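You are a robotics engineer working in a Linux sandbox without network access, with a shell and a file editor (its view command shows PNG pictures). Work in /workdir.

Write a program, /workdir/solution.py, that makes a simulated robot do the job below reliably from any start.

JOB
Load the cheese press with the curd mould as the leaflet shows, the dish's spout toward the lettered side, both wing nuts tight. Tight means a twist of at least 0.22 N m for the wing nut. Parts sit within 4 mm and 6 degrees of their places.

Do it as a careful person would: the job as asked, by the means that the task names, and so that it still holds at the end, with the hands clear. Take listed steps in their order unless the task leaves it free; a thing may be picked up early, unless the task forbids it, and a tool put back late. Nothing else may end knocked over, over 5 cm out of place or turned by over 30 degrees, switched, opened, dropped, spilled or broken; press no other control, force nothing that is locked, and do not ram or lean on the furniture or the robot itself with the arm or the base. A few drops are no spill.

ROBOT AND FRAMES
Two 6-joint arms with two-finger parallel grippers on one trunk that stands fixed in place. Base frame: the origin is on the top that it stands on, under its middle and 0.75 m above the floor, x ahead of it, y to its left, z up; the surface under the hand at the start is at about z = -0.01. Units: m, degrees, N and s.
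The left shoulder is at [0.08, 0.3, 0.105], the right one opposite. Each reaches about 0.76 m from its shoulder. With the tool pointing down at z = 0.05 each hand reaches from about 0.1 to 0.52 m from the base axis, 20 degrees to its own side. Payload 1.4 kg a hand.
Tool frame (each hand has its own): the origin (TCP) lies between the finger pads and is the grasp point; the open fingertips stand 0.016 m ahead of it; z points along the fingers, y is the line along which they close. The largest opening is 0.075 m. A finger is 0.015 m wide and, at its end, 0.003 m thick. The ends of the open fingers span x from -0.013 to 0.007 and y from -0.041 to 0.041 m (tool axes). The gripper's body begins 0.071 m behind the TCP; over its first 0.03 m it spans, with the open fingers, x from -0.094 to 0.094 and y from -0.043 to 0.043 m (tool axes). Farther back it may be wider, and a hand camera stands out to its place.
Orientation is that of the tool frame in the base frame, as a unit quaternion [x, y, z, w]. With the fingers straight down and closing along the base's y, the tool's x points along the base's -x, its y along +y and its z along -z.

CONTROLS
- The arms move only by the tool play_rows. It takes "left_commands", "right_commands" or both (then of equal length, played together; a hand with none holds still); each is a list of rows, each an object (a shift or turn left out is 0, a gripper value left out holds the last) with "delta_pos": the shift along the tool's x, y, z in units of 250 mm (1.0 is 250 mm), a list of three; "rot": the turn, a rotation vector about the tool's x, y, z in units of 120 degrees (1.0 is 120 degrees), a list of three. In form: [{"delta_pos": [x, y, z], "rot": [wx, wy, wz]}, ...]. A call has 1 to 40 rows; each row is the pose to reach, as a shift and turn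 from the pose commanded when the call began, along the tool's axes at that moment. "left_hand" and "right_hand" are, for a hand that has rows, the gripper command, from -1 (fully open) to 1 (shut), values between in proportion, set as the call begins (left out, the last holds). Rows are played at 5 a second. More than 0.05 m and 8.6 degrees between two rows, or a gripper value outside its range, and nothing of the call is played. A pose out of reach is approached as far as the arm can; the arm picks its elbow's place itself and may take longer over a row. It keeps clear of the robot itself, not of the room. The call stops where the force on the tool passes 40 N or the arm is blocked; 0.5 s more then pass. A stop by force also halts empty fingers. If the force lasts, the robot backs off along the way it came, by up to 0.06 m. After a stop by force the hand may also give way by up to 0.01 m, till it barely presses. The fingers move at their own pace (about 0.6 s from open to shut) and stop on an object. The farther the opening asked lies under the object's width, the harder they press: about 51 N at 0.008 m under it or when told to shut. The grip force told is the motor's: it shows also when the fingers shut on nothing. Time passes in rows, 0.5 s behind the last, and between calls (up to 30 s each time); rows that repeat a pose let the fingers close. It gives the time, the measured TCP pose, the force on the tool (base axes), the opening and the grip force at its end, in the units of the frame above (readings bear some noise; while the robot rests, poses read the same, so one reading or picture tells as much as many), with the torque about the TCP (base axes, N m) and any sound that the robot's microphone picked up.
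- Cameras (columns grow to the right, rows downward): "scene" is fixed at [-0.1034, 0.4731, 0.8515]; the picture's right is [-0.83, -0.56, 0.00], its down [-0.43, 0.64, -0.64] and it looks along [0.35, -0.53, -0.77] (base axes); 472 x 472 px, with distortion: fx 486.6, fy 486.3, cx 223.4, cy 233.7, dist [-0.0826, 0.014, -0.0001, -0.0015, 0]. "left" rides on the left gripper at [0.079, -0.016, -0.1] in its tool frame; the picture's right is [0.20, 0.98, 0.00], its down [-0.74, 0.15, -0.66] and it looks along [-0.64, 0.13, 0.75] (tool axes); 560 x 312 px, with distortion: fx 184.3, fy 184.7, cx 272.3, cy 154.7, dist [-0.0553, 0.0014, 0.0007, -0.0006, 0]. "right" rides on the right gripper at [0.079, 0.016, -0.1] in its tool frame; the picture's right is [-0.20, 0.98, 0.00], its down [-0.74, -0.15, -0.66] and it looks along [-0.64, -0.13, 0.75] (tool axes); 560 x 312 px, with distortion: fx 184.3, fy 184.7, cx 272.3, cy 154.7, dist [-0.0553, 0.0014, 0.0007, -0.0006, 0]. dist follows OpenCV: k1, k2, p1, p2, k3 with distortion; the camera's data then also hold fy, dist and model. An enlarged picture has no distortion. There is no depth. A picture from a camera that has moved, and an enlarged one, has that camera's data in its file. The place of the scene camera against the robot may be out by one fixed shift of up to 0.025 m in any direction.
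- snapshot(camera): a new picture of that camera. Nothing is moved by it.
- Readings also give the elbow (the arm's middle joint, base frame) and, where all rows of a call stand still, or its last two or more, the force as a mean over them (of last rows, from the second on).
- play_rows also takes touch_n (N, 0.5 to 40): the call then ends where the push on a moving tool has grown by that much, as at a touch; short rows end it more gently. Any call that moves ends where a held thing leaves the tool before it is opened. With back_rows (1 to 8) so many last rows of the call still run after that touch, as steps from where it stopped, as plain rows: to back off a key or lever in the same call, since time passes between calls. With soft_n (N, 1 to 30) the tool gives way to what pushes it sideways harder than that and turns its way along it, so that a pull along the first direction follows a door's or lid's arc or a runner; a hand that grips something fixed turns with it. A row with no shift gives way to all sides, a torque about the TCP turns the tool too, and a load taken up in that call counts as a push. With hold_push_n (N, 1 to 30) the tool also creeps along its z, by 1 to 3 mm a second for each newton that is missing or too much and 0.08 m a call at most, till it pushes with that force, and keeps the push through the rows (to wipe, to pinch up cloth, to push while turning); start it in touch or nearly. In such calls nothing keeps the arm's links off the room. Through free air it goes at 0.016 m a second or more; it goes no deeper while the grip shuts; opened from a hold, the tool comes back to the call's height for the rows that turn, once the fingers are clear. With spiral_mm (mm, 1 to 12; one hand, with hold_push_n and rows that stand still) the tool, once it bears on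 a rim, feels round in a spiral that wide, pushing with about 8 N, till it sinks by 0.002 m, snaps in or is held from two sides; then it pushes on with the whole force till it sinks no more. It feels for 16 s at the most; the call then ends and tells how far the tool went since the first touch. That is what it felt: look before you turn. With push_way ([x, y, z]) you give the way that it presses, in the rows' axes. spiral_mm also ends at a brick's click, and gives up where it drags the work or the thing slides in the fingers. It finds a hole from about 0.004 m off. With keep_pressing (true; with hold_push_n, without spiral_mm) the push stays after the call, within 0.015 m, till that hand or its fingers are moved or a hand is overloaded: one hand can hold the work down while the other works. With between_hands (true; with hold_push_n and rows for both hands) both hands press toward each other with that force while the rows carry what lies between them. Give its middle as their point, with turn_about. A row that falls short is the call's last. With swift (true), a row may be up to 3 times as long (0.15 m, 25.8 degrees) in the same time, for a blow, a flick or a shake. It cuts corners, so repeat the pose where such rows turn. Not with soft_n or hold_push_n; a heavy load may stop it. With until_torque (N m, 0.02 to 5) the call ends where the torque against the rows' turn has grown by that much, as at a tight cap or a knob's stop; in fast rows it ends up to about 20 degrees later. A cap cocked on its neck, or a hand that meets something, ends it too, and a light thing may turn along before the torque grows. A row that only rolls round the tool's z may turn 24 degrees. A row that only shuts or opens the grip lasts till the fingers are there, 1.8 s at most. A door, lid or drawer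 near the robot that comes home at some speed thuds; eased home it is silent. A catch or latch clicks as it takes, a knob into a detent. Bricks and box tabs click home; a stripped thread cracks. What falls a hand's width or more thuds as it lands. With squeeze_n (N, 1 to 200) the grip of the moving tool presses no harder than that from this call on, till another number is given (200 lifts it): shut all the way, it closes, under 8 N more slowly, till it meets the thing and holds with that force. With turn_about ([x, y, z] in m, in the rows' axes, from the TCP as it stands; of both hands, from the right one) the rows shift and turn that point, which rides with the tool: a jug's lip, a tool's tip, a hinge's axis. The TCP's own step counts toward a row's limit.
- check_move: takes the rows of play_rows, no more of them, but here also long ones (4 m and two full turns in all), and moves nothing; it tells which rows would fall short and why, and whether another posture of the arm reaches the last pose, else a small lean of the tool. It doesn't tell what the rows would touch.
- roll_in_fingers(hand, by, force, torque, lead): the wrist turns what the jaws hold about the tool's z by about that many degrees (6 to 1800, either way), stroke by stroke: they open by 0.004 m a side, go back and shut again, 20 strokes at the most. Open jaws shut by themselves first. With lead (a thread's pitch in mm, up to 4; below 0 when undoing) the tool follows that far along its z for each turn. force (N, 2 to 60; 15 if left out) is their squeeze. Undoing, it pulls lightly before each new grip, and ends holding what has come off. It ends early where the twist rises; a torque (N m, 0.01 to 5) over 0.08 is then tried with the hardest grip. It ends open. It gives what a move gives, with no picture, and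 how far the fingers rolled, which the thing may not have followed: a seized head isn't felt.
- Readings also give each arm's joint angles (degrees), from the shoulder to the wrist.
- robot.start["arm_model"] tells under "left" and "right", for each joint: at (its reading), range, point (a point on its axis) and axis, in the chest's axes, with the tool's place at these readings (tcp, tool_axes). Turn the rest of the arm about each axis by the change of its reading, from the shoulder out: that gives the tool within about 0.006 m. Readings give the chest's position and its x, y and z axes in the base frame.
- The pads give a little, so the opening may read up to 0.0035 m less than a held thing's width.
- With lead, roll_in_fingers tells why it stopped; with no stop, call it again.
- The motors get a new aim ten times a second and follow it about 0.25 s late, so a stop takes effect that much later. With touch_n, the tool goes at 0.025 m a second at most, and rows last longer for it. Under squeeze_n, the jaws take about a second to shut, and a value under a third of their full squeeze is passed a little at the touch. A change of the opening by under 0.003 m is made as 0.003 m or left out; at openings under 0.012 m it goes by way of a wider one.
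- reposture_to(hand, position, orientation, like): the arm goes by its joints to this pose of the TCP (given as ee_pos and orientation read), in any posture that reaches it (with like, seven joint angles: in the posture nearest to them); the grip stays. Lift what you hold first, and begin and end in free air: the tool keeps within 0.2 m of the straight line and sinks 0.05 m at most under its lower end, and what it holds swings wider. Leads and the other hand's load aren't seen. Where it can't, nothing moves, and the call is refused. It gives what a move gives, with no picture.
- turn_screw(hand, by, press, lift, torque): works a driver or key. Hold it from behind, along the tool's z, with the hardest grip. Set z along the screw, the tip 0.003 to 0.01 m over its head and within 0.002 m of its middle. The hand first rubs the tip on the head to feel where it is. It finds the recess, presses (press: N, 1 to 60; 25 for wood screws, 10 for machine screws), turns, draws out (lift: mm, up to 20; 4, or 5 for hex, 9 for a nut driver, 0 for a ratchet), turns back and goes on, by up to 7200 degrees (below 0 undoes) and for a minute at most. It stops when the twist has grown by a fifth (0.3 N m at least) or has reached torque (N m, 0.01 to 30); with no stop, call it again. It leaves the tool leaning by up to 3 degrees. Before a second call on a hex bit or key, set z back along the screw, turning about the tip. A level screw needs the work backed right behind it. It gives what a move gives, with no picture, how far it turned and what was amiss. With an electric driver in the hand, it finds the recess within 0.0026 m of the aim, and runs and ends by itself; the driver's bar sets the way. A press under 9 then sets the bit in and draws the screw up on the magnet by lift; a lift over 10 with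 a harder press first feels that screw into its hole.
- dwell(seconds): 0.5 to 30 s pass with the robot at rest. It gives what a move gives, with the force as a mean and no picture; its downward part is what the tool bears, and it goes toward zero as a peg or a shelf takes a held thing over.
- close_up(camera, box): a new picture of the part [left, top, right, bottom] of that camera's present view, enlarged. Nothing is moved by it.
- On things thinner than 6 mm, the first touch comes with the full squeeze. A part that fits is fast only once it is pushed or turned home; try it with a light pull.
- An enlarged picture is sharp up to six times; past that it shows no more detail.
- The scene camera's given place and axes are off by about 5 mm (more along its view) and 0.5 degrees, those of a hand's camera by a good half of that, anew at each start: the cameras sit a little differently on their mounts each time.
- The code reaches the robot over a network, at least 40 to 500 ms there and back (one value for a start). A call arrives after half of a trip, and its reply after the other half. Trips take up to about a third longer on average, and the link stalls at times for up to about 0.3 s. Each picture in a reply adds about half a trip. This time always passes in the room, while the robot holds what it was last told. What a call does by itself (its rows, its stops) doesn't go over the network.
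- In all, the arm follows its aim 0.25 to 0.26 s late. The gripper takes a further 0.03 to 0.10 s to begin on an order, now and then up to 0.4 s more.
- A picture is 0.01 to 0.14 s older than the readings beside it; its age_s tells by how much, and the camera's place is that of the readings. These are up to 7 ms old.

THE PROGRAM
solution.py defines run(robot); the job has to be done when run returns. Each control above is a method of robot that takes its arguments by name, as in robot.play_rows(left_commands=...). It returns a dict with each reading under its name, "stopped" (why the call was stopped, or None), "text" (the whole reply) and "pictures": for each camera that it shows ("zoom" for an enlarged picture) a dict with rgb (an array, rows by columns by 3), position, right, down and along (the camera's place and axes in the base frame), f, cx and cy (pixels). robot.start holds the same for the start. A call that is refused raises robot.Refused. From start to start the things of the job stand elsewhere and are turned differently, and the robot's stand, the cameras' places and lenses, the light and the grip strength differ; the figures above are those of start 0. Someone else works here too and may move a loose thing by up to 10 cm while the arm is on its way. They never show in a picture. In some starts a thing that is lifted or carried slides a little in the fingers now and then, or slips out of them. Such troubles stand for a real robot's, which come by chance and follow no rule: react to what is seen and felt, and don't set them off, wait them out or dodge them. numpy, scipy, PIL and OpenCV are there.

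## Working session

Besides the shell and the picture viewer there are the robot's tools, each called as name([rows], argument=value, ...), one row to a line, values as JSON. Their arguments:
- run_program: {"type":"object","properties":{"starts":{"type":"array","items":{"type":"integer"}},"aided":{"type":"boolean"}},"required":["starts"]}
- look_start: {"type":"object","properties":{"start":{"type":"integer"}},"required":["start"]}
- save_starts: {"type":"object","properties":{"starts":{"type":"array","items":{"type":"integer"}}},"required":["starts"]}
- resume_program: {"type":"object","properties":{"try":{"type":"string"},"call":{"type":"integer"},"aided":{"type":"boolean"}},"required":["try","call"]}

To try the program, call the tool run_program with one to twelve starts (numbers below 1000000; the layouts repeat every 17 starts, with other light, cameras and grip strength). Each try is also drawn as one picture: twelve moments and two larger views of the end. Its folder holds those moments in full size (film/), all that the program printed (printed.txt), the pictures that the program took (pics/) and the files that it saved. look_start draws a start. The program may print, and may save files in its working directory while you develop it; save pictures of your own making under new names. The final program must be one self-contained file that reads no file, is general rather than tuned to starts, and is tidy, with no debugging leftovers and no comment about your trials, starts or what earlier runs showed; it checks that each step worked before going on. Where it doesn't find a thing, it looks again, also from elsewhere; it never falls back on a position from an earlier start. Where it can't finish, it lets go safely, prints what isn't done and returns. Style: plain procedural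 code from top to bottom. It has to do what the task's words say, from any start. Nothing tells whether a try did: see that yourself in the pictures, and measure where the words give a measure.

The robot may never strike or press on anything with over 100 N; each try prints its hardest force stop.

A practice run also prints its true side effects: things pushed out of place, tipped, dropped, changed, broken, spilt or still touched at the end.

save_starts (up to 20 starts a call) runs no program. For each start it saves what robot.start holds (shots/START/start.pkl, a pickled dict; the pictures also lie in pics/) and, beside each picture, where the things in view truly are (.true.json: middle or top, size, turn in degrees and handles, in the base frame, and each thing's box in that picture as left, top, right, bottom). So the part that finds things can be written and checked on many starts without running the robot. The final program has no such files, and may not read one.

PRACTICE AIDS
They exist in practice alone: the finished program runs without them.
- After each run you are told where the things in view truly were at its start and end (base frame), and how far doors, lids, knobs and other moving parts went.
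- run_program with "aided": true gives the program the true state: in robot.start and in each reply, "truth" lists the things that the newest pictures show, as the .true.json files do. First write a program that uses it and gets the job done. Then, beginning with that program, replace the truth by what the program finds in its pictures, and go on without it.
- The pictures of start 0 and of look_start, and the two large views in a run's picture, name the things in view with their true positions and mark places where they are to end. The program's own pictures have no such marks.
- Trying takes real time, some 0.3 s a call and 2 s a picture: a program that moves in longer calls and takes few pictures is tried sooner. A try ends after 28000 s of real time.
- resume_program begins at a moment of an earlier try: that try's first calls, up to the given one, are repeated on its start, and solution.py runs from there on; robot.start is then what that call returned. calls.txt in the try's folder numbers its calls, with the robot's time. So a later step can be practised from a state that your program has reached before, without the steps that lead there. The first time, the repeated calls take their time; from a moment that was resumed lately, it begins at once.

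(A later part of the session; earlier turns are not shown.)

```bash
cd /workdir && cat src/a_geometry.py src/b_shapes.py src/c_vision.py
```

```text
"""Loads the cheese press: dish, mould, follower, block, bar and two wing nuts.

Every part has a small model of its edges. The scene camera finds the parts on
the table; the hand cameras fit the models again from close by, so that each
grip and each placing is steered by what the hand itself sees.
"""
import cv2
import numpy as np
from scipy.spatial import ConvexHull
from scipy.spatial.transform import Rotation

# ---------------------------------------------------------------- frames

UP = np.array([0.0, 0.0, 1.0])
DOWN = np.diag([-1.0, 1.0, -1.0, 1.0])


def shift(x=0.0, y=0.0, z=0.0):
    T = np.eye(4)
    T[:3, 3] = x, y, z
    return T


def turn(x=0.0, y=0.0, z=0.0):
    """The frame turned by a rotation vector in degrees."""
    T = np.eye(4)
    T[:3, :3] = cv2.Rodrigues(np.radians([x, y, z]))[0]
    return T


def turns(axis, degrees):
    """A frame for each of the angles, turned about the x, y or z axis (0, 1 or 2)."""
    a = np.radians(degrees)
    T = np.tile(np.eye(4), np.shape(a) + (1, 1))
    i, j = (axis + 1) % 3, (axis + 2) % 3
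    T[..., i, i] = T[..., j, j] = np.cos(a)
    T[..., i, j], T[..., j, i] = -np.sin(a), np.sin(a)
    return T


def inv(T):
    U = np.eye(4)
    U[:3, :3] = T[:3, :3].T
    U[:3, 3] = -T[:3, :3].T @ T[:3, 3]
    return U


def carry(T, points):
    return np.asarray(points) @ T[:3, :3].T + T[:3, 3]


def rotvec(T):
    return Rotation.from_matrix(T[:3, :3]).as_rotvec(degrees=True)


def yaw_of(T):
    return np.degrees(np.arctan2(T[1, 0] - T[0, 1], T[0, 0] + T[1, 1]))


def tilt_of(T):
    return np.degrees(np.arccos(np.clip(T[2, 2], -1, 1)))


def upright(T, z=None):
    """The frame T stood level, at height z if given."""
    return shift(T[0, 3], T[1, 3], T[2, 3] if z is None else z) @ turn(z=yaw_of(T))


def nudged(T, step):
    """T moved about its own origin by a shift (m) and a turn (degrees) in the outer axes."""
    U = turn(*step[3:]) @ T
    U[:3, 3] = T[:3, 3] + step[:3]
    return U


def gap(A, B):
    """The step for nudged() that takes A to B."""
    return np.r_[B[:3, 3] - A[:3, 3], rotvec(B @ inv(A))]


def wrap(angle):
    return (angle + 180) % 360 - 180


def unit(v):
    return v / np.maximum(np.linalg.norm(v, axis=-1, keepdims=True), 1e-12)


# ---------------------------------------------------------------- shapes
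# A part's frame lies in the middle of its foot, z up. An edge is a set of rows
# (point, tangent, outward direction, radius, facing, light):
#   radius  above 0 for the axis of a round body whose two contours are meant
#   facing  1 or -1 if it shows only where its outward side faces the eye or faces away
#   light   1 or -1 if the outer or the inner side is known to be the lighter one

BASE_TOP, ROD_TOP, ROD_Y = 0.030, 0.170, 0.095


def ring(r, z, facing=0, light=0, y=0.0, n=None):
    a = np.linspace(0, 2 * np.pi, n or max(16, int(r * 1300)), endpoint=False)
    c, s, o = np.cos(a), np.sin(a), np.zeros(len(a))
    return np.c_[r * c, y + r * s, o + z, -s, c, o, c, s, o, o, o + facing, o + light]


def line(p, q, out, facing=0, light=0, radius=0.0, pitch=0.005):
    p, q = np.array(p, float), np.array(q, float)
    n = max(3, int(np.linalg.norm(q - p) / pitch))
    points = p + np.outer((np.arange(n) + 0.5) / n, q - p)
    return np.c_[points, np.tile(np.r_[unit(q - p), out, radius, facing, light], (n, 1))]


def tube(p, q, radius, light=0, pitch=0.005):
    return np.vstack([line(p, q, (0, 0, 0), 0, light, s * radius, pitch) for s in (1, -1)])


def oblong(a, b, z, edge, **how):
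    """The four sides of a level rectangle with half sides a and b, made by edge()."""
    sides = [((s * a, -b, z), (s * a, b, z), (s, 0, 0)) for s in (1, -1)]
    sides += [((-a, s * b, z), (a, s * b, z), (0, s, 0)) for s in (1, -1)]
    return np.vstack([edge(*(side if edge is line else side[:2]), **how) for side in sides])


def corners(xs, ys, zs):
    return np.array([(x, y, z) for x in xs for y in ys for z in zs], float)


def shape(edges, cans=(), lumps=()):
    """cans are upright tubes (x, y, inner r, outer r, foot, top), lumps convex sets of points."""
    return dict(edges=np.vstack(edges) if len(edges) else np.zeros((0, 12)), cans=list(cans),
                lumps=[np.unique(ConvexHull(p).equations.round(6), axis=0) for p in lumps])


def wing_edges():
    edges = []
    for s in (1, -1):
        for (r0, z0), (r1, z1) in zip(WING, WING[1:]):
            out = unit(np.array([s * (z1 - z0), 0, r0 - r1]))
            edges += [line((s * r0, y, z0), (s * r1, y, z1), out, pitch=0.002) for y in (0.0018, -0.0018)]
    return edges


def rod_end(y):
    return np.vstack([tube((0, y, 0.15), (0, y, 0.168), 0.004, pitch=0.002), ring(0.003, ROD_TOP, light=-1, y=y, n=24),
                      ring(0.004, ROD_TOP - 0.001, -1, y=y, n=24)])


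def board_edges():
    corner = carry(BOARD, [(0, -0.21, 0), (0, -0.21, 0.297), (0, 0.21, 0.297), (0, 0.21, 0)])
    return [line(p, q, unit(p + q - 2 * corner.mean(0)), pitch=0.008) for p, q in zip(corner, np.roll(corner, 1, 0))]


RODS = (ROD_Y, -ROD_Y)
WING = np.array([(8, 4), (13.8, 4), (21.2, 13), (21.1, 16.5), (19.3, 21.7), (17.3, 23.3), (12.6, 22.8), (8, 13.4)]) / 1000
BOARD = shift(z=0.008) @ turn(y=30.5)
SPOUT = [line((0.060, s * y, 0.020), (0.088, s * y, 0.020), (0, s, 0), light=k, pitch=0.002)
         for s in (1, -1) for y, k in ((0.011, -1), (0.009, 1))]
SHAPES = dict(
    leaflet=shape(board_edges(), [], [carry(BOARD, corners((0.001, 0.01), (-0.21, 0.21), (0, 0.297)))]),
    press=shape(
        [oblong(0.067, 0.127, 0.027, tube, radius=0.003),
         oblong(0.069, 0.129, 0.029, line, facing=1, light=-1, pitch=0.012),
         ring(0.066, 0.034, -1), ring(0.0592, 0.034, 1), ring(0.0592, 0.030, -1, -1), ring(0.066, 0.030, 1, 1)]
        + [ring(0.0085, 0.032, y=y) for y in RODS]
        + [tube((0, y, 0.04), (0, y, 0.15), 0.004) for y in RODS] + [rod_end(y) for y in RODS],
        [(0, y, 0, 0.0038, 0.03, 0.1688) for y in RODS],
        [corners((-0.068, 0.068), (-0.128, 0.128), (0, 0.0285))]),
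    dish=shape(
        [ring(0.058, 0.020, light=-1), ring(0.0562, 0.020, light=1), ring(0.0445, 0.0025, -1, -1),
         ring(0.045, 0.007, -1, 1), ring(0.058, 0.0025, 1)] + SPOUT,
        [(0, 0, 0.0565, 0.0578, 0, 0.0197), (0, 0, 0, 0.0578, 0, 0.002)],
        [corners((0.058, 0.088), (-0.0105, 0.0105), (0.011, 0.019))]),
    mould=shape(
        [ring(0.0425, 0.080, light=-1), ring(0.040, 0.080, light=1), ring(0.0425, 0.001, 1),
         tube((0, 0, 0.004), (0, 0, 0.078), 0.0425)],
        [(0, 0, 0.0403, 0.0422, 0, 0.0797), (0, 0, 0, 0.0422, 0, 0.052)]),
    follower=shape(
        [ring(0.038, 0.008, light=0), ring(0.038, 0.0015, 1), ring(0.009, 0.028, light=-1),
         ring(0.011, 0.008, 1, 1), tube((0, 0, 0.010), (0, 0, 0.026), 0.011, 1, 0.003)],
        [(0, 0, 0, 0.0377, 0, 0.0077), (0, 0, 0, 0.0107, 0, 0.026)]),
    block=shape(
        [ring(0.0237, 0.050, n=60), ring(0.024, 0.0005, 1, n=60), tube((0, 0, 0.002), (0, 0, 0.048), 0.024, pitch=0.003)],
        [(0, 0, 0, 0.0235, 0, 0.0495)]),
    bar=shape(
        [oblong(0.019, 0.120, 0.018, line, light=0, pitch=0.004), oblong(0.019, 0.120, 0.0, line, facing=1, pitch=0.008)]
        + [ring(0.005, 0.018, light=1, y=y, n=20) for y in RODS],
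        [], [corners((-0.0187, 0.0187), (-0.1197, 0.1197), (0, 0.0177))]),
    nut=shape(
        [ring(0.0042, 0.013, light=1, n=24), ring(0.0078, 0.013, light=-1, n=24), ring(0.012, 0.002, -1, n=32),
         ring(0.012, 0.0, 1, n=32)] + wing_edges(),
        [(0, 0, 0, 0.0076, 0, 0.0127), (0, 0, 0, 0.0117, 0, 0.0017)],
        [np.array([(s * r, y, z) for y in (-0.0016, 0.0016) for r, z in 0.97 * WING + 0.0004]) for s in (1, -1)]))


def joined(bodies):
    """Upright bodies, each at its pose, as one."""
    whole = shape([])
    for body, T in bodies:
        e, R = body['edges'], T[:3, :3].T
        whole['edges'] = np.vstack([whole['edges'], np.c_[carry(T, e[:, :3]), e[:, 3:6] @ R, e[:, 6:9] @ R, e[:, 9:]]])
        whole['cans'] += [(*carry(T, (x, y, 0))[:2], inner, outer, foot + T[2, 3], top + T[2, 3])
                          for x, y, inner, outer, foot, top in body['cans']]
        whole['lumps'] += [planes @ inv(T) for planes in body['lumps']]
    return whole


def outline(body, eye):
    """Points, tangents, outward directions and light sides of the edges as seen from eye."""
    e = body['edges']
    P, along, out = e[:, :3].copy(), e[:, 3:6], e[:, 6:9].copy()
    k = e[:, 9] != 0
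    sight = eye - P[k]
    sight -= along[k] * np.sum(sight * along[k], 1, keepdims=True)
    lean = np.minimum(np.abs(e[k, 9:10]) / np.linalg.norm(sight, axis=1, keepdims=True), 0.99)
    out[k] = np.sign(e[k, 9:10]) * np.cross(along[k], unit(sight)) * np.sqrt(1 - lean ** 2) + unit(sight) * lean
    P[k] += np.abs(e[k, 9:10]) * out[k]
    shown = e[:, 10] * np.sum(out * (eye - P), 1) >= 0
    shown &= ~hidden(body, eye, P)
    return P[shown], along[shown], out[shown], e[shown, 11]


def hidden(body, eye, P):
    """Which of the points P the body hides from eye (all in the body's frame)."""
    ray = eye - P
    ray = np.where(np.abs(ray) < 1e-9, 1e-9, ray)
    result = np.zeros(len(P), bool)
    for x, y, inner, outer, foot, top in body['cans']:
        slab = np.sort([(foot - P[:, 2]) / ray[:, 2], (top - P[:, 2]) / ray[:, 2]], axis=0)
        off = P[:, :2] - (x, y)
        a = np.sum(ray[:, :2] ** 2, 1)
        mid = -np.sum(off * ray[:, :2], 1) / a
        miss = np.sum(off ** 2, 1) / a - mid ** 2
        wide, narrow = (np.sqrt(np.maximum(r * r / a - miss, 0)) for r in (outer, inner))
        first = np.maximum(np.maximum(slab[0], mid - wide), 0)
        last = np.minimum(np.minimum(slab[1], mid + wide), 1)
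        result |= (first < last) & ((first < mid - narrow) | (last > mid + narrow))
    for planes in body['lumps']:
        rate = ray @ planes[:, :3].T
        cut = -(P @ planes[:, :3].T + planes[:, 3]) / np.where(np.abs(rate) < 1e-12, 1e-12, rate)
        first = np.maximum(np.where(rate < 0, cut, 0).max(1), 0)
        last = np.minimum(np.where(rate >= 0, cut, 1).min(1), 1)
        result |= first < last
    return result


# ---------------------------------------------------------------- pictures

def make_view(picture):
    T = np.eye(4)
    u, _, vt = np.linalg.svd(np.array([picture['right'], picture['down'], picture['along']]).T)
    T[:3, :3], T[:3, 3] = u @ vt, picture['position']
    rgb = np.asarray(picture['rgb'], np.float32) / 255
    lab = cv2.GaussianBlur(cv2.cvtColor(rgb, cv2.COLOR_RGB2LAB), (0, 0), 0.9)
    return dict(T=T, lab=lab, rgb=rgb, f=np.array([picture['f'], picture.get('fy', picture['f'])]),
                centre=np.array([picture['cx'], picture['cy']]), dist=picture.get('dist'), cover=[], open=np.ones((1, 1), np.float32))


def pixel(view, P):
    q = carry(inv(view['T']), P)
    xy = q[..., :2] / np.maximum(q[..., 2:], 1e-3)
    if view['dist'] is not None:
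        r2 = np.minimum(np.sum(xy ** 2, -1, keepdims=True), 5.0)
        xy = xy * (1 + view['dist'][0] * r2 + view['dist'][1] * r2 ** 2)
    return xy * view['f'] + view['centre']


def in_picture(view, uv, border=2):
    h, w = view['lab'].shape[:2]
    return np.all((uv >= border) & (uv < (w - 1 - border, h - 1 - border)), axis=-1)


def sample(image, uv):
    uv = np.asarray(uv, np.float32)
    return cv2.remap(image, uv[..., 0], uv[..., 1], cv2.INTER_LINEAR, borderMode=cv2.BORDER_REPLICATE)


def traced(view, body, T, others=()):
    """The body's visible edge points at pose T: place, pixel, outward normal in the picture, light side."""
    eye = view['T'][:3, 3]
    P, along, out, light = outline(body, carry(inv(T), eye))
    P, along, out = carry(T, P), along @ T[:3, :3].T, out @ T[:3, :3].T
    uv = pixel(view, P)
    shown = in_picture(view, uv, 4)
    if len(P):
        shown &= sample(view['open'], uv[None])[0] > 0.5
    for other, U in list(others) + view['cover']:
        shown &= ~hidden(other, carry(inv(U), eye), carry(inv(U), P))
    way = pixel(view, P + 1e-4 * along) - uv
    normal = unit(way[:, ::-1] * (1, -1))
    normal *= np.sign(np.sum(normal * (pixel(view, P + 1e-4 * out) - uv), 1) + 1e-12)[:, None]
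    return P[shown], uv[shown], normal[shown], light[shown]


def edge_profiles(view, uv, normal, light, reach):
    """Across each edge point: where the picture has edges that run the same way, and how clear they are."""
    s = np.arange(-np.ceil(reach) - 1, np.ceil(reach) + 1.1, 1.0)
    spots = uv[:, None] + normal[:, None] * s[:, None]
    side = 1.5 * normal[:, None, ::-1] * (1, -1)
    a, b, c = (sample(view['lab'], spots + k * side) for k in (-1, 0, 1))
    across = np.gradient(a + b + c, axis=1) / 3
    size = np.linalg.norm(across, axis=2)
    lengthwise = np.linalg.norm(c - a, axis=2) / 3
    clear = size ** 2 / (size ** 2 + 1.5 ** 2 + 3 * lengthwise ** 2) * (0.6 + 0.4 * size / (size + 5))
    clear *= np.where(light[:, None] * across[..., 0] < 0, 0.1, 1.0) * sample(view['open'], spots)
    left, mid, right = size[:, :-2], size[:, 1:-1], size[:, 2:]
    peak = (mid >= left) & (mid > right) & in_picture(view, spots[:, 1:-1], 1)
    where = s[1:-1] + np.clip(0.5 * (right - left) / np.maximum(2 * mid - left - right, 1e-6), -0.5, 0.5)
    return where, clear[:, 1:-1] * peak


def spread_of(across, up, tilt, yaw):
    """The covariance of a pose that may be off by so many m and degrees."""
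    return np.diag(np.maximum([across, across, up, tilt, tilt, yaw], 1e-5) ** 2)


def refine(views, body, T, cov, reach=0.006, others=(), anchor=None):
    """Fits the body's edges to the pictures from pose T on; cov tells how far it may be from anchor.

    Gives the pose, the share of its edges that were found, and the information
    that the pictures hold on the pose.
    """
    anchor = T if anchor is None else anchor
    prior = np.linalg.inv(cov)
    share, info = 0.0, np.zeros((6, 6))
    for width in np.r_[np.geomspace(reach, 0.0008, 5), 0.0004]:
        rows = []
        for view in views:
            P, uv, normal, light = traced(view, body, T, others)
            if len(P) < 4:
                continue
            rate = np.stack([np.sum((pixel(view, P + 1e-4 * e) - uv) * normal, 1) / 1e-4 for e in np.eye(3)], 1)
            J = np.c_[rate, np.radians(np.cross(P - T[:3, 3], rate))]
            spread = np.maximum(0.5 * width * np.linalg.norm(rate, axis=1), 0.8)
            rows.append((J, spread, *edge_profiles(view, uv, normal, light, min(2.5 * spread.max() + 1, 60))))
        if not rows:
            return T, 0.0, np.zeros((6, 6))
        step, offset = np.zeros(6), gap(anchor, T)
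        for _ in range(8):
            info, pull, found = np.zeros((6, 6)), np.zeros(6), []
            for J, spread, where, clear in rows:
                miss = where - (J @ step)[:, None]
                vote = clear * np.exp(-0.5 * (miss / spread[:, None]) ** 2)
                total = vote.sum(1)
                weight = total / (total + 0.3) / (3 * spread ** 2)
                info += J.T @ (J * weight[:, None])
                pull += J.T @ (weight * np.sum(vote * miss, 1) / (total + 1e-9))
                found.append(np.max(clear * np.exp(-0.5 * (miss / (spread[:, None] + 0.4)) ** 4), 1))
            step += np.linalg.solve(info + prior, pull - prior @ (offset + step))
        T, share = nudged(T, step), float(np.mean(np.concatenate(found)))
    return T, share, info


def agreement(view, body, T, others=(), within=0.001):
    """The share of the body's edges that the picture shows within so much of pose T."""
    _, uv, normal, light = traced(view, body, T, others)
    if len(uv) < 4:
        return 0.0
    reach = max(1.2, within * view['f'][0] / np.linalg.norm(T[:3, 3] - view['T'][:3, 3]))
    where, clear = edge_profiles(view, uv, normal, light, 1.5 * reach)
    return float(np.sum(np.max(clear * np.exp(-0.5 * (where / reach) ** 2), 1)) / (len(uv) + 5))


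def slide(view, body, T, span, turned=(0,), others=(), keep=3):
    """The best few poses for the body's edges within span of T, shifted level and turned about the vertical."""
    scale = view['f'][0] / np.linalg.norm(T[:3, 3] - view['T'][:3, 3])
    pitch = max(span / 14, 1.2 / scale)
    lab = cv2.GaussianBlur(view['lab'], (0, 0), max(0.5, 0.25 * pitch * scale))
    field = cv2.GaussianBlur(edge_field(lab), (0, 0), 0.5 * pitch * scale)
    n = int(np.ceil(span / pitch))
    grid = np.stack(np.meshgrid(*[np.arange(-n, n + 1) * pitch] * 2, [0.0]), -1).reshape(-1, 3)
    boundless = dict(view, lab=np.empty((10 ** 5, 10 ** 5, 0)), centre=view['centre'] + 5e4, open=np.ones((1, 1), np.float32))
    tried = []
    for angle in turned:
        U = nudged(T, np.r_[0, 0, 0, 0, 0, angle])
        P, _, normal, light = traced(boundless, body, U, others)
        if len(P) < 8:
            continue
        P, normal = P[::len(P) // 150 + 1], normal[::len(P) // 150 + 1]
        uv = pixel(view, P + grid[:, None])
        double = np.c_[normal[:, 0] ** 2 - normal[:, 1] ** 2, 2 * normal[:, 0] * normal[:, 1]]
        score = np.mean(np.sum(sample(field, uv) * double, 2) * in_picture(view, uv) * sample(view['open'], uv), 1)
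        tried += [(score[k], np.r_[grid[k], 0, 0, angle]) for k in np.argsort(-score)[:40]]
    best = []
    for _, step in sorted(tried, key=lambda t: -t[0]):
        if all(np.linalg.norm(step[:2] - b[:2]) > 2.5 * pitch or abs(step[5] - b[5]) > 12 for b in best):
            best.append(step)
            if len(best) == keep:
                break
    return [nudged(T, step) for step in best]


def edge_field(lab):
    """Thin edges as vectors of twice their direction's angle, so that either light side counts alike."""
    gx, gy = (cv2.Sobel(lab, cv2.CV_32F, *k, scale=0.125) for k in ((1, 0), (0, 1)))
    field = np.dstack([np.sum(gx * gx - gy * gy, 2), np.sum(2 * gx * gy, 2)])
    power = np.sum(gx * gx + gy * gy, 2)
    return field / (power + cv2.GaussianBlur(power, (0, 0), 3) + 1.0)[..., None]


def plan_view(view, z, pitch):
    """The picture as seen from straight above, true for things at height z, and each cell's place."""
    X, Y = np.meshgrid(np.arange(-0.15, 0.80, pitch), np.arange(-0.92, 0.92, pitch))
    P = np.dstack([X, Y, np.full_like(X, z)])
    uv = pixel(view, P)
    seen = in_picture(view, uv) & (carry(inv(view['T']), P)[..., 2] > 0.03)
    scale = view['f'][0] / abs(view['T'][2, 3] - z)
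    return sample(cv2.GaussianBlur(view['lab'], (0, 0), max(0.3, 0.25 * pitch * scale)), uv), seen, P


def likeness(kind, lab):
    """From 0 to 1, how well colours suit the part's top."""
    L, a, b = lab[..., 0], lab[..., 1], lab[..., 2]
    chroma = np.hypot(a, b)
    if kind == 'follower':
        return np.clip((-b - 10) / 12, 0, 1)
    if kind == 'nut':
        return np.clip((b - 16) / 16, 0, 1) * np.clip((b - a) / 12, 0, 1)
    if kind in ('dish', 'mould'):
        return np.clip((L - 25) / 25, 0, 1) * np.clip((38 - chroma) / 14, 0, 1) * np.clip((b + 25) / 10, 0, 1)
    if kind == 'block':
        return np.clip((a + b + 4) / 10, 0, 1)
    return np.clip((a + b - 2) / 12, 0, 1) * np.clip((L - 15) / 15, 0, 1)


# The height of each part's clearest level outline, and the turns that are searched.
OUTLINES = dict(press=(0.030, range(-90, 90, 4)), dish=(0.020, [0]), mould=(0.080, [0]), follower=(0.008, [0]),
                block=(0.050, [0]), bar=(0.018, range(-90, 90, 3)), nut=(0.011, [0]))


def sightings(view, kind, table, count):
    """The likeliest places of a part anywhere on the table, as (score, pose), best first."""
    z, turns = OUTLINES[kind]
    pitch = 0.002 if kind in ('nut', 'block') else 0.003
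    lab, seen, P = plan_view(view, table + z, pitch)
    colour = likeness(kind, lab).astype(np.float32)
    if kind == 'nut':
        yellow = np.where(seen, lab[..., 2] + 30 * colour, 0).astype(np.float32)
        spot = yellow - cv2.morphologyEx(yellow, cv2.MORPH_OPEN, np.ones((17, 17), np.uint8))
        best = cv2.GaussianBlur(spot, (0, 0), 3.5) / 40
        angle = np.zeros_like(best)
    else:
        field = cv2.GaussianBlur(edge_field(lab) * seen[..., None], (0, 0), 0.8).astype(np.float32)
        e = SHAPES[kind]['edges']
        e = e[(np.abs(e[:, 2] - z) < 0.0045) & (e[:, 5] == 0)]
        if kind == 'dish':
            e = e[np.hypot(e[:, 0], e[:, 1]) < 0.059]
        n = int(np.hypot(e[:, 0], e[:, 1]).max() / pitch) + 2
        best, angle = np.zeros(seen.shape, np.float32), np.zeros(seen.shape)
        for a in turns:
            R = turn(z=a)
            cells = np.round(carry(R, e[:, :3]) / pitch).astype(int) + n
            across = 2 * (np.arctan2(e[:, 4], e[:, 3]) + np.radians(a + 90))
            score = 0
            for k, part in enumerate((np.cos(across), np.sin(across))):
                kernel = np.zeros((2 * n + 1, 2 * n + 1), np.float32)
                np.add.at(kernel, (cells[:, 1], cells[:, 0]), part / len(e))
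                score = score + cv2.filter2D(field[..., k], -1, kernel, borderType=cv2.BORDER_CONSTANT)
            angle[score > best] = a
            best = np.maximum(best, score)
        best = 3 * best * (0.2 + 0.8 * cv2.blur(colour, (9, 9)))
    best = best * seen * (np.hypot(P[..., 0] - 0.06, np.abs(P[..., 1]) - 0.3) < 0.70)
    found = []
    for _ in range(count):
        k = np.unravel_index(np.argmax(best), best.shape)
        if best[k] <= 0:
            break
        found.append((float(best[k]), shift(P[k][0], P[k][1], table) @ turn(z=angle[k])))
        best[np.linalg.norm(P - P[k], axis=2) < 0.035] = 0
    return found
```

```bash
cd /workdir && cat src/d_kinematics.py src/e_space.py src/f_robot.py
```

```text
# ---------------------------------------------------------------- the arms' reach
# The world's frame is the scene camera's, with the table at z = 0. ERRORS holds
# what is known of the robot's place in it, and for each arm of the shift and the
# joint offsets in its readings; every fit in a hand camera's picture improves it.

HANDS = ('left', 'right')
ARMS = {}
ERRORS = {}


def other_than(hand):
    return HANDS[1 - HANDS.index(hand)]


def learn_arms(start):
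    """Takes the link lengths and joint ranges from the robot's own model."""
    of_arm = [0.005, 0.005, 0.003, 0.8, 0.7, 1.3, 2.6, 1.7, 2.5]
    causes = np.diag(np.r_[0.014, 0.014, 0.004, of_arm, of_arm])
    for hand, side, first in zip(HANDS, (1, -1), (3, 12)):
        model = start['arm_model'][hand]
        point = np.array(model['point']) + start['chest position']
        tcp = np.array(model['tcp']) + start['chest position']
        axes, bend_axis = np.array(model['tool_axes']), np.array(model['axis'][5])
        wrist = point[5] + bend_axis * ((point[6] - point[5]) @ bend_axis)
        fore = point[4] - point[3]
        ARMS[hand] = dict(
            foot=point[0, :2], shoulder=(np.linalg.norm(point[1, :2] - point[0, :2]), point[1, 2]),
            upper=np.linalg.norm(point[3] - point[1]), fore=np.linalg.norm(fore),
            crank=np.degrees(np.arctan2(np.hypot(*fore[:2]), fore[2])) - model['at'][1] - model['at'][3],
            link=np.linalg.norm(wrist - point[4]), wrist=axes @ (wrist - tcp),
            range=np.array(model['range'])[[0, 1, 3, 4, 5, 6]].T, side=side,
            shift=slice(first, first + 3), offsets=slice(first + 3, first + 9))
        # Straight ahead of the shoulder, the readings place the fingertips well in spite of the offsets.
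        arm, ahead = ARMS[hand], joints(hand, shift(0.38, 0.3 * side, 0.1) @ DOWN)
        levers = links(hand, ahead + np.eye(6))[1][:, :3, 3] - links(hand, ahead)[1][:3, 3]
        causes[arm['shift']] -= levers.T @ causes[arm['offsets']]
    ERRORS.update(mean=np.r_[0, 0, 0.005, np.zeros(18)], cov=causes @ causes.T)


def links(hand, q):
    """The places of shoulder, elbow and both wrist joints, and the tool's pose, in the robot's frame."""
    arm = ARMS[hand]
    side, q = arm['side'], np.asarray(q, float)
    swing = np.radians(-side * q[..., :1])
    out = np.concatenate([np.cos(swing), np.sin(swing), 0 * swing], -1)
    places = [np.r_[arm['foot'], arm['shoulder'][1]] + arm['shoulder'][0] * out]
    slopes = np.cumsum(q[..., 1:4], -1) + (0, arm['crank'], 0)
    for k, length in enumerate((arm['upper'], arm['fore'], arm['link'])):
        slope = np.radians(slopes[..., k:k + 1])
        places.append(places[-1] + length * (out * np.sin(slope) + UP * np.cos(slope)))
    T = turns(2, -side * q[..., 0]) @ turns(1, slopes[..., 2]) @ turns(0, side * (90 - q[..., 4])) @ turns(2, -side * q[..., 5])
    T[..., :3, 3] = places[-1] - T[..., :3, :3] @ arm['wrist']
    return np.stack(places, -2), T


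def joints(hand, T):
    """The joint angles for tool poses T in the robot's frame."""
    arm = ARMS[hand]
    W = T[..., :3, :3] @ arm['wrist'] + T[..., :3, 3]
    away = W[..., :2] - arm['foot']
    radius = np.linalg.norm(away, axis=-1)
    out = np.concatenate([away / radius[..., None], 0 * W[..., :1]], -1)
    across = np.cross(UP, out)
    x, y, z = (T[..., :3, k] for k in range(3))
    pitch = np.arctan2(np.sum(z * out, -1), z[..., 2]) % (2 * np.pi)
    bend = np.arcsin(np.clip(np.sum(z * across, -1), -1, 1))
    roll = np.arctan2(np.sum(x * across, -1), np.sum(y * across, -1))
    r = radius - arm['link'] * np.sin(pitch) - arm['shoulder'][0]
    h = W[..., 2] - arm['link'] * np.cos(pitch) - arm['shoulder'][1]
    a, b = arm['upper'], arm['fore']
    stretch = (r * r + h * h - a * a - b * b) / (2 * a * b)
    elbow = np.arccos(np.clip(stretch, -1, 1))
    lift = np.arctan2(r, h) - np.arctan2(b * np.sin(elbow), a + b * np.cos(elbow))
    side, crank = arm['side'], np.radians(arm['crank'])
    return np.degrees(np.stack([-side * np.arctan2(out[..., 1], out[..., 0]), lift, elbow - crank,
                                pitch - lift - elbow + crank, np.pi / 2 + side * bend, -side * roll], -1))


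def stand(hand=None, errors=None):
    """The robot's frame in the world, or that of an arm's readings."""
    errors = ERRORS['mean'] if errors is None else errors
    return shift(*errors[:3] + (errors[ARMS[hand]['shift']] if hand else 0))


def tool(hand, q=None, errors=None):
    """Where the tool truly is in the world at the joint readings q (the present ones if left out)."""
    errors = ERRORS['mean'] if errors is None else errors
    q = ARMS[hand]['q'] if q is None else q
    return stand(hand, errors) @ links(hand, q + errors[ARMS[hand]['offsets']])[1]


def angles(hand, T):
    """The joint readings at which the tool is at the world poses T."""
    return joints(hand, inv(stand(hand)) @ T) - ERRORS['mean'][ARMS[hand]['offsets']]


def spare(hand, q):
    """By how many degrees the joints stay within their ranges, and short of a stretched elbow."""
    low, high = ARMS[hand]['range']
    return np.minimum(q - low - (0, 0, 8, 0, 0, 0), high - q).min(-1)


def bearing(hand, p):
    away = np.asarray(p)[..., :2] - ARMS[hand]['foot'] - ERRORS['mean'][:2]
    return np.degrees(np.arctan2(away[..., 1], away[..., 0]))


def leaned(hand, T, about=None, room=3.0):
    """The joint readings for T, tipped outward about a point as far as the wrist needs to reach it."""
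    about = T[:3, 3] if about is None else about
    way = turn(z=bearing(hand, carry(T, ARMS[hand]['wrist'])))
    q = angles(hand, shift(*about) @ way @ turns(1, -np.arange(0, 60.1, 0.5)) @ inv(way) @ shift(*-about) @ T)
    return q[np.argmax(np.minimum(spare(hand, q * (0, 1, 1, 1, 1, 0)), room))]


# ---------------------------------------------------------------- room to move
# A solid is a frame and an upright prism in it: the half sides a and b of its
# plan, the radius by which that is rounded outward, and its height.

THINGS = {}
BULK = dict(
    press=[(shift(), 0.07, 0.13, 0, 0.034), (shift(), 0.012, 0.155, 0, 0.008)]
    + [(shift(y=y), 0, 0, 0.004, ROD_TOP) for y in RODS],
    dish=[(shift(), 0, 0, 0.058, 0.02), (shift(0.073, 0, 0.011), 0.015, 0.011, 0, 0.009)],
    mould=[(shift(), 0, 0, 0.0425, 0.08)],
    follower=[(shift(), 0, 0, 0.038, 0.008), (shift(), 0, 0, 0.011, 0.028)],
    block=[(shift(), 0, 0, 0.024, 0.05)],
    bar=[(shift(), 0.019, 0.12, 0, 0.018)],
    nut=[(shift(), 0, 0, 0.012, 0.013), (shift(z=0.003), 0.0195, 0, 0.002, 0.0205)],
    leaflet=[(BOARD @ shift(0.03), 0.035, 0.215, 0, 0.3), (shift(0.095), 0.1, 0.215, 0, 0.01)])
PARTS = ('dish', 'mould', 'follower', 'block', 'bar', 'first nut', 'second nut')
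PLACED = []


def kind_of(name):
    return name.split()[-1]


def pose_of(name):
    return next((tool(hand) @ arm['hold'] for hand, arm in ARMS.items() if arm['load'] == name), THINGS[name])


def height_of(name):
    return max(frame[2, 3] + height for frame, *_, height in BULK[kind_of(name)])


def beam(p, q, radius):
    """A round solid from p to q."""
    z = unit(np.subtract(q, p))
    x = unit(np.cross(z, (0.1, 1.0, 0.01)))
    T = shift(*p)
    T[:3, :3] = np.c_[x, np.cross(z, x), z]
    return T, 0, 0, radius, np.linalg.norm(np.subtract(q, p))


def arm_beams(hand, q=None):
    q = ARMS[hand]['q'] if q is None else q
    places = carry(stand(hand), links(hand, q + ERRORS['mean'][ARMS[hand]['offsets']])[0])
    ends = carry(tool(hand, q), [(-0.044, 0, -0.2), (-0.044, 0, -0.09), (-0.02, 0, -0.03), (-0.09, 0, -0.078),
                                 (0.005, 0, -0.078), (0.1, 0, -0.11)])
    return [beam(places[0], places[1], 0.045), beam(places[1] + 0.02 * UP, places[2], 0.05),
            beam(places[2], places[3], 0.045), beam(ends[0], ends[1], 0.04), beam(ends[1], ends[2], 0.05),
            beam(ends[3], ends[4], 0.045), beam(ends[1], ends[5], 0.015)]


def fixtures(more=0.0):
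    """The camera's pole and the arms' feet, their upright parts thicker by more."""
    here = stand()
    found = [(here @ shift(z=-0.01), 0, 0, 0.058, 0.055), beam(*carry(here, [(0, 0, 0), (-0.01, 0, 0.12)]), 0.04),
             beam(*carry(here, [(0, 0, 0.05), (-0.1, 0, 0.6)]), 0.035 + more)]
    for hand in HANDS:
        foot = here @ shift(*ARMS[hand]['foot'], -0.01)
        found += [(foot, 0.037, 0.1, 0, 0.028), (foot, 0, 0, 0.048 + more, 0.15)]
    return found


def solids(hand=None, skip=()):
    """Everything that the hand must keep clear of, but for the things in skip."""
    found = fixtures(0.01) + [beam for other in HANDS if hand not in (None, other) for beam in arm_beams(other)]
    if 'table' not in skip:
        found.append((shift(z=-0.1), 2, 2, 0, 0.1))
    for name, T in THINGS.items():
        if name not in skip:
            found += [(T @ frame, *sizes) for frame, *sizes in BULK[kind_of(name)]]
    return found


def distance(P, obstacles):
    """How far each of the points lies outside the solids."""
    result = np.full(P.shape[:-1], 1.0, np.float32)
    P = P.astype(np.float32)
    for T, a, b, radius, height in obstacles:
        U = inv(T).astype(np.float32)
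        x, y, z = (P @ U[k, :3] + U[k, 3] for k in range(3))
        x, y = np.abs(x) - a, np.abs(y) - b
        side = np.hypot(np.maximum(x, 0), np.maximum(y, 0)) + np.minimum(np.maximum(x, y), 0) - radius
        end = np.maximum(-z, z - height)
        result = np.minimum(result, np.hypot(np.maximum(side, 0), np.maximum(end, 0)) + np.minimum(np.maximum(side, end), 0))
    return result


def finger_balls(opening):
    half = [(0.0005, 0.0015, 0.012, 0.004), (0.002, 0.002, 0.002, 0.005), (-0.009, 0.001, 0.001, 0.005),
            (0.001, 0.003, -0.013, 0.007), (-0.02, 0.002, -0.014, 0.006), (-0.002, 0.006, -0.031, 0.01),
            (-0.033, 0.003, -0.031, 0.008), (-0.006, 0.011, -0.052, 0.014), (-0.05, 0.003, -0.049, 0.01),
            (-0.075, 0.003, -0.058, 0.01)]
    return np.array([(x, s * (opening / 2 + y), z, r) for x, y, z, r in half for s in (1, -1)])


def body_balls(hand):
    eye = ARMS[hand]['mount'][:3, 3]
    return np.array([(x, y, -0.077, 0.014) for x in np.linspace(-0.082, -0.005, 5) for y in (-0.031, -0.01, 0.01, 0.031)]
                    + [(-0.045, 0, z, 0.033) for z in (-0.11, -0.14, -0.17)]
                    + [(x, eye[1] * (x + 0.02) / 0.1, -0.113, 0.012) for x in (-0.005, 0.015, 0.035, 0.055, 0.072)]
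                    + [(0.088, eye[1], -0.11, 0.02)])


def skin(kind, T):
    """Points, as balls without a radius, all over a part at pose T."""
    points = []
    for frame, a, b, radius, height in BULK[kind]:
        plan = np.array([(u, v) for u in np.linspace(-a - radius, a + radius, int((a + radius) / 0.011) + 2)
                         for v in np.linspace(-b - radius, b + radius, int((b + radius) / 0.011) + 2)])
        core = np.clip(plan, (-a, -b), (a, b))
        plan = core + unit(plan - core) * np.minimum(np.linalg.norm(plan - core, axis=1, keepdims=True), radius)
        points += [carry(frame, np.c_[plan, np.full(len(plan), z)]) for z in np.linspace(0, height, int(height / 0.04) + 2)]
    points = carry(T, np.vstack(points))
    return np.c_[points, np.zeros(len(points))]


def ball_room(T, balls, obstacles):
    """For each tool pose T, the least room that the balls riding on it leave."""
    P = balls[:, :3] @ np.swapaxes(T[..., :3, :3], -1, -2) + T[..., None, :3, 3]
    return (distance(P, obstacles) - balls[:, 3]).min(-1)


def arm_room(hand, q, obstacles):
    """For each row of joint readings, the least room around the gripper's body and the arm's links."""
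    places = carry(stand(hand), links(hand, q + ERRORS['mean'][ARMS[hand]['offsets']])[0])
    shoulder, elbow, wrist, bend = (places[..., k:k + 1, :] for k in range(4))
    T, balls = tool(hand, q), body_balls(hand)
    motor = bend + 0.06 * unit(np.cross(T[..., None, :3, 2], np.cross(bend - wrist, wrist - elbow)))
    on_links = np.concatenate([elbow + (wrist - elbow) * np.linspace(0, 1, 6)[:, None], bend, motor], -2)
    P = balls[:, :3] @ np.swapaxes(T[..., :3, :3], -1, -2) + T[..., None, :3, 3]
    upper = elbow - shoulder
    nearest = shoulder + upper * np.clip(np.sum((P - shoulder) * upper, -1) / ARMS[hand]['upper'] ** 2, 0, 1)[..., None]
    own = np.linalg.norm(P - nearest, axis=-1) - balls[:, 3] - 0.052
    return np.min([ball_room(T, balls, obstacles), own.min(-1), distance(on_links, obstacles).min(-1) - 0.038], 0)


def paced(hand, path, pace):
    """The path of joint angles with steps put in, so that none is longer than pace times a plain row."""
    rows = [path[0]]
    for a, b in zip(path, path[1:]):
        T = links(hand, np.linspace(a, b, 5))[1]
        shifts = np.linalg.norm(np.diff(T[:, :3, 3], axis=0), axis=1)
        turned = np.degrees(np.linalg.norm(np.diff(T[:, :3, :3], axis=0), axis=(1, 2))) / np.sqrt(2)
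        count = 4 * max(shifts.max() / 0.03, turned.max() / 5.4, np.abs(b - a).max() / 32) / pace
        rows += list(np.linspace(a, b, max(1, int(np.ceil(count))) + 1)[1:])
    return np.array(rows)


def ways_to(hand, goal):
    """Some paths to the joint readings goal: straight, over the top at several heights, and bowed in or out."""
    def displaced(q, height, outward=0.0):
        T = tool(hand, q)
        way = turn(z=bearing(hand, T[:3, 3]))[:3, 0]
        return leaned(hand, shift(*(outward * way + max(height - T[2, 3], 0) * UP)) @ T)

    start = ARMS[hand]['q']
    ways, up, down = [[start, goal]], [start], [goal]
    for height in np.arange(min(tool(hand, q)[2, 3] for q in (start, goal)) + 0.025, 0.36, 0.025):
        up = up + [displaced(start, height)] * int(height > tool(hand, start)[2, 3])
        down = [displaced(goal, height)] * int(height > tool(hand, goal)[2, 3]) + down
        ways += [up + [goal], [start] + down, up + down]
        for outward in (-0.14, -0.07, 0.07):
            bow = [displaced(up[-1] + (down[0] - up[-1]) * share, height, outward) for share in (0.2, 0.8)]
            ways += [up + bow + down, [start] + bow + [goal], up + bow + [goal], [start] + bow + down]
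    return [paced(hand, np.array(way), 0.6) for way in ways if spare(hand, np.array(way)[1:-1]).min(initial=9) > 2]


def route(hand, goal, margin=0.028):
    """The shortest way to the joint readings goal that keeps clear of everything, or None."""
    arm = ARMS[hand]
    balls, obstacles = finger_balls(arm['opening']), solids(hand, [arm['load']])
    if arm['load']:
        balls = np.vstack([balls, skin(kind_of(arm['load']), arm['hold'])])
    # A loose part may have been put anywhere since it was seen, so the way keeps above them all if it can.
    clutter = [(shift(), 2, 2, 0, max([0] + [height_of(name) for name in PARTS if name not in PLACED + [arm['load']]]))]

    def need(room, slope, most):
        return np.minimum(np.minimum(room[0] + slope, room[-1] + slope[-1] - slope) - 0.002, most)

    best, least = None, 0.5
    for way in sorted(ways_to(hand, goal), key=len):
        T = tool(hand, way)
        room = np.minimum(ball_room(T, balls, obstacles), arm_room(hand, way, obstacles))
        wanted = need(room, 0.002 * np.arange(len(way)), margin)
        height = ball_room(T, balls, clutter)
        gone = np.r_[0, np.cumsum(np.linalg.norm(np.diff(T[:, :2, 3], axis=0), axis=1))]
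        short = max(np.max((wanted - room) / np.maximum(wanted, 0.005)), np.max(need(height, 0.6 * gone, 0.015) - height) / 0.2)
        if short < least:
            best, least = way[1:], short
        if short < 0.02:
            break
    return best


# ---------------------------------------------------------------- moving

NOW = {}
FRICTION = np.array([0.5, 0.85, 0.95, 0.9, 0.65, 0.65])  # degrees by which a joint trails its aim
WIDEST = 0.075


class Trouble(Exception):
    """A step can't be done."""


def note(reply):
    NOW.update(reply)
    for hand in HANDS:
        T = shift(*NOW[hand + '_ee_pos'])
        T[:3, :3] = Rotation.from_quat(NOW[hand + '_orientation']).as_matrix()
        ARMS[hand].update(q=joints(hand, T), opening=NOW[hand + '_opening'])
    return reply


def loosen(hand, degrees):
    """Lets the joints' offsets drift a little, as they do with posture and load, and the first by its backlash."""
    k = np.arange(21)[ARMS[hand]['offsets']]
    ERRORS['cov'][k, k] += np.maximum(degrees * np.array([0.5, 0.6, 0.7, 1, 1, 1]), (0.15, 0, 0, 0, 0, 0)) ** 2


def steady(robot, hand):
    """Commands the pose that the arm is in, after a stop has left its aim unknown."""
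    arm = ARMS[hand]
    arm.update(aim=in_range(hand, arm['q'] + arm['sag']), lead=np.zeros(6))
    T = links(hand, arm['aim'])[1]
    try:
        note(robot.reposture_to(hand=hand, position=T[:3, 3].tolist(), like=list(NOW[hand + '_joint angles']),
                                orientation=Rotation.from_matrix(T[:3, :3]).as_quat().tolist()))
    except robot.Refused:
        arm['aim'] = arm['q']


def play(robot, hand, aims, **how):
    """Plays joint aims as rows; False if the robot stopped short."""
    arm = ARMS[hand]
    for first in range(0, len(aims), 40):
        part = aims[first:first + 40]
        steps = inv(links(hand, arm['aim'])[1]) @ links(hand, part)[1]
        rows = [dict(delta_pos=(T[:3, 3] / 0.25).tolist(), rot=(rotvec(T) / 120).tolist()) for T in steps]
        before = arm['q']
        reply = note(robot.play_rows(**{hand + '_commands': rows}, **how))
        moved = np.abs(arm['q'] - before)
        loosen(hand, min(0.06 * np.sqrt(moved.max()), 0.4) + min(0.012 * moved[:3].max(), 0.5))
        if reply['stopped'] or 'out of reach' in reply['text']:
            arm['halt'] = reply['stopped'] or 'out of reach'
            steady(robot, hand)
            return False
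        arm['aim'] = part[-1]
    return True


def in_range(hand, q):
    low, high = ARMS[hand]['range']
    return np.clip(q, low + 1.2, high - 1.2)


def drive(robot, hand, path, pace=1.0, free=True, wait=0, **how):
    """Takes the arm through a path of joint readings after wait rows, each joint's aim leading it by its friction.

    In free air, some of what it then still trails by is taken for sag and made up for from there on.
    """
    arm = ARMS[hand]
    if spare(hand, np.array(path)).min() < min(spare(hand, arm['q']), 0) - 3:
        raise Trouble(f'the {hand} arm cannot reach so far')
    q = paced(hand, np.vstack([arm['q'], path]), pace)
    aims = [arm['aim']] * (1 + wait)
    for step, goal in zip(np.diff(q, axis=0), q[1:]):
        arm['lead'] = np.clip(arm['lead'] + 8 * step, -FRICTION, FRICTION)
        aims.append(in_range(hand, goal + arm['lead'] + arm['sag']))
    done = play(robot, hand, paced(hand, np.array(aims + aims[-1:]), 1.5)[1:], **how)
    if done and free:
        arm['sag'] += 0.3 * np.clip(arm['aim'] - arm['q'] - arm['lead'] - arm['sag'], -2, 2)
    return done


def glide(robot, hand, T, pace=0.4, **how):
    """Moves the tool to T in a straight line."""
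    here = tool(hand)
    step = gap(here, T)
    count = int(np.linalg.norm(step[:3]) / 0.012 + np.linalg.norm(step[3:]) / 5) + 1
    path = [leaned(hand, nudged(here, step * k / count), room=2.0) for k in range(1, count + 1)]
    return drive(robot, hand, path, pace, **how)


def ease(robot, hand, goal, free=True, rows=20):
    """A short, exact move: the joints' aims quiver about the goal less and less, which undoes their friction."""
    arm = ARMS[hand]
    k = np.arange(rows)[:, None]
    middle = arm['q'] + (goal - arm['q']) * np.minimum((k + 1) / (0.4 * rows), 1) + arm['sag']
    quiver = FRICTION * (1, 1, -1, 1, 1, 1) * (1.3 - 0.8 * k / rows) * (-1) ** (k // 2)
    aims = in_range(hand, np.vstack([middle + quiver, middle[-1]]))
    arm['lead'] = np.zeros(6)
    done = play(robot, hand, paced(hand, np.vstack([arm['aim'], aims]), 1.5)[1:])
    if done and free:
        arm['sag'] += 0.85 * np.clip(arm['aim'] - arm['q'] - arm['sag'], -1.5, 1.5)
    return done


def settle(robot, hand, T, within=0.001, marks=((0, 0, 0.01),), tries=4):
    """Corrects the tool's pose till some points that ride on it are within so much of their places; gives the miss."""
    goal = leaned(hand, T, carry(T, marks).mean(0), 2.5)
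    T = tool(hand, goal)
    if np.linalg.norm(gap(tool(hand), T)[:3]) > 0.008:
        glide(robot, hand, T)
    sag = ARMS[hand]['sag'].copy()
    for attempt in range(tries + 1):
        off = np.linalg.norm((carry(tool(hand), marks) - carry(T, marks)) * (1, 1, 0.6), axis=1).max()
        if off < within and np.linalg.norm(gap(tool(hand), T)[3:]) < 0.4 + 600 * within or attempt == tries:
            break
        if not ease(robot, hand, goal):
            break
    if off > within + 0.002:
        ARMS[hand]['sag'] = sag
    return off


def jaws_at(hand, opening):
    """The order for the jaws; with a squeeze given they shut gently."""
    return {hand + '_hand': float(np.clip(1 - 2 * opening / WIDEST, -1, 1)), 'squeeze_n': 200}


def jaws(robot, hand, opening):
    play(robot, hand, np.tile(ARMS[hand]['aim'], (3, 1)), **jaws_at(hand, opening))


def travel(robot, hand, goal):
    """Goes to the joint readings goal by a clear way, with the other arm out of it, and backs off if it is held up."""
    arm = ARMS[hand]
    if goal is not arm['rest']:
        park(robot, other_than(hand))
    way, sag, start = route(hand, goal), arm['sag'].copy(), arm['q']
    if way is None:
        arm['shunned'].append(goal)
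        raise Trouble(f'there is no clear way for the {hand} arm')
    arm['parked'] = False
    if not drive(robot, hand, way, 0.8 if arm['load'] else 1.2):
        raise Trouble(f'the {hand} arm was stopped')
    if np.linalg.norm(gap(tool(hand), tool(hand, goal))[:3]) > 0.035:
        arm['sag'] = sag
        passed = np.vstack([start, way[:np.argmin(np.linalg.norm(way - arm['q'], axis=1))]])
        drive(robot, hand, passed[::-1][:5], 0.6, free=False)
        raise Trouble(f'the {hand} arm was held up')
    arm['parked'] = goal is arm['rest']


def park(robot, hand):
    if not ARMS[hand]['parked']:
        travel(robot, hand, ARMS[hand]['rest'])


def wake(robot):
    """Sets up what is kept of the robot."""
    learn_arms(robot.start)
    note(robot.start)
    THINGS.clear()
    PLACED.clear()
    for hand, arm in ARMS.items():
        arm.update(aim=arm['q'], lead=np.zeros(6), sag=np.zeros(6), load=None, hold=None, parked=False, sighted=False,
                   halt=None, shunned=[])
    learn_cameras(robot.start)
```

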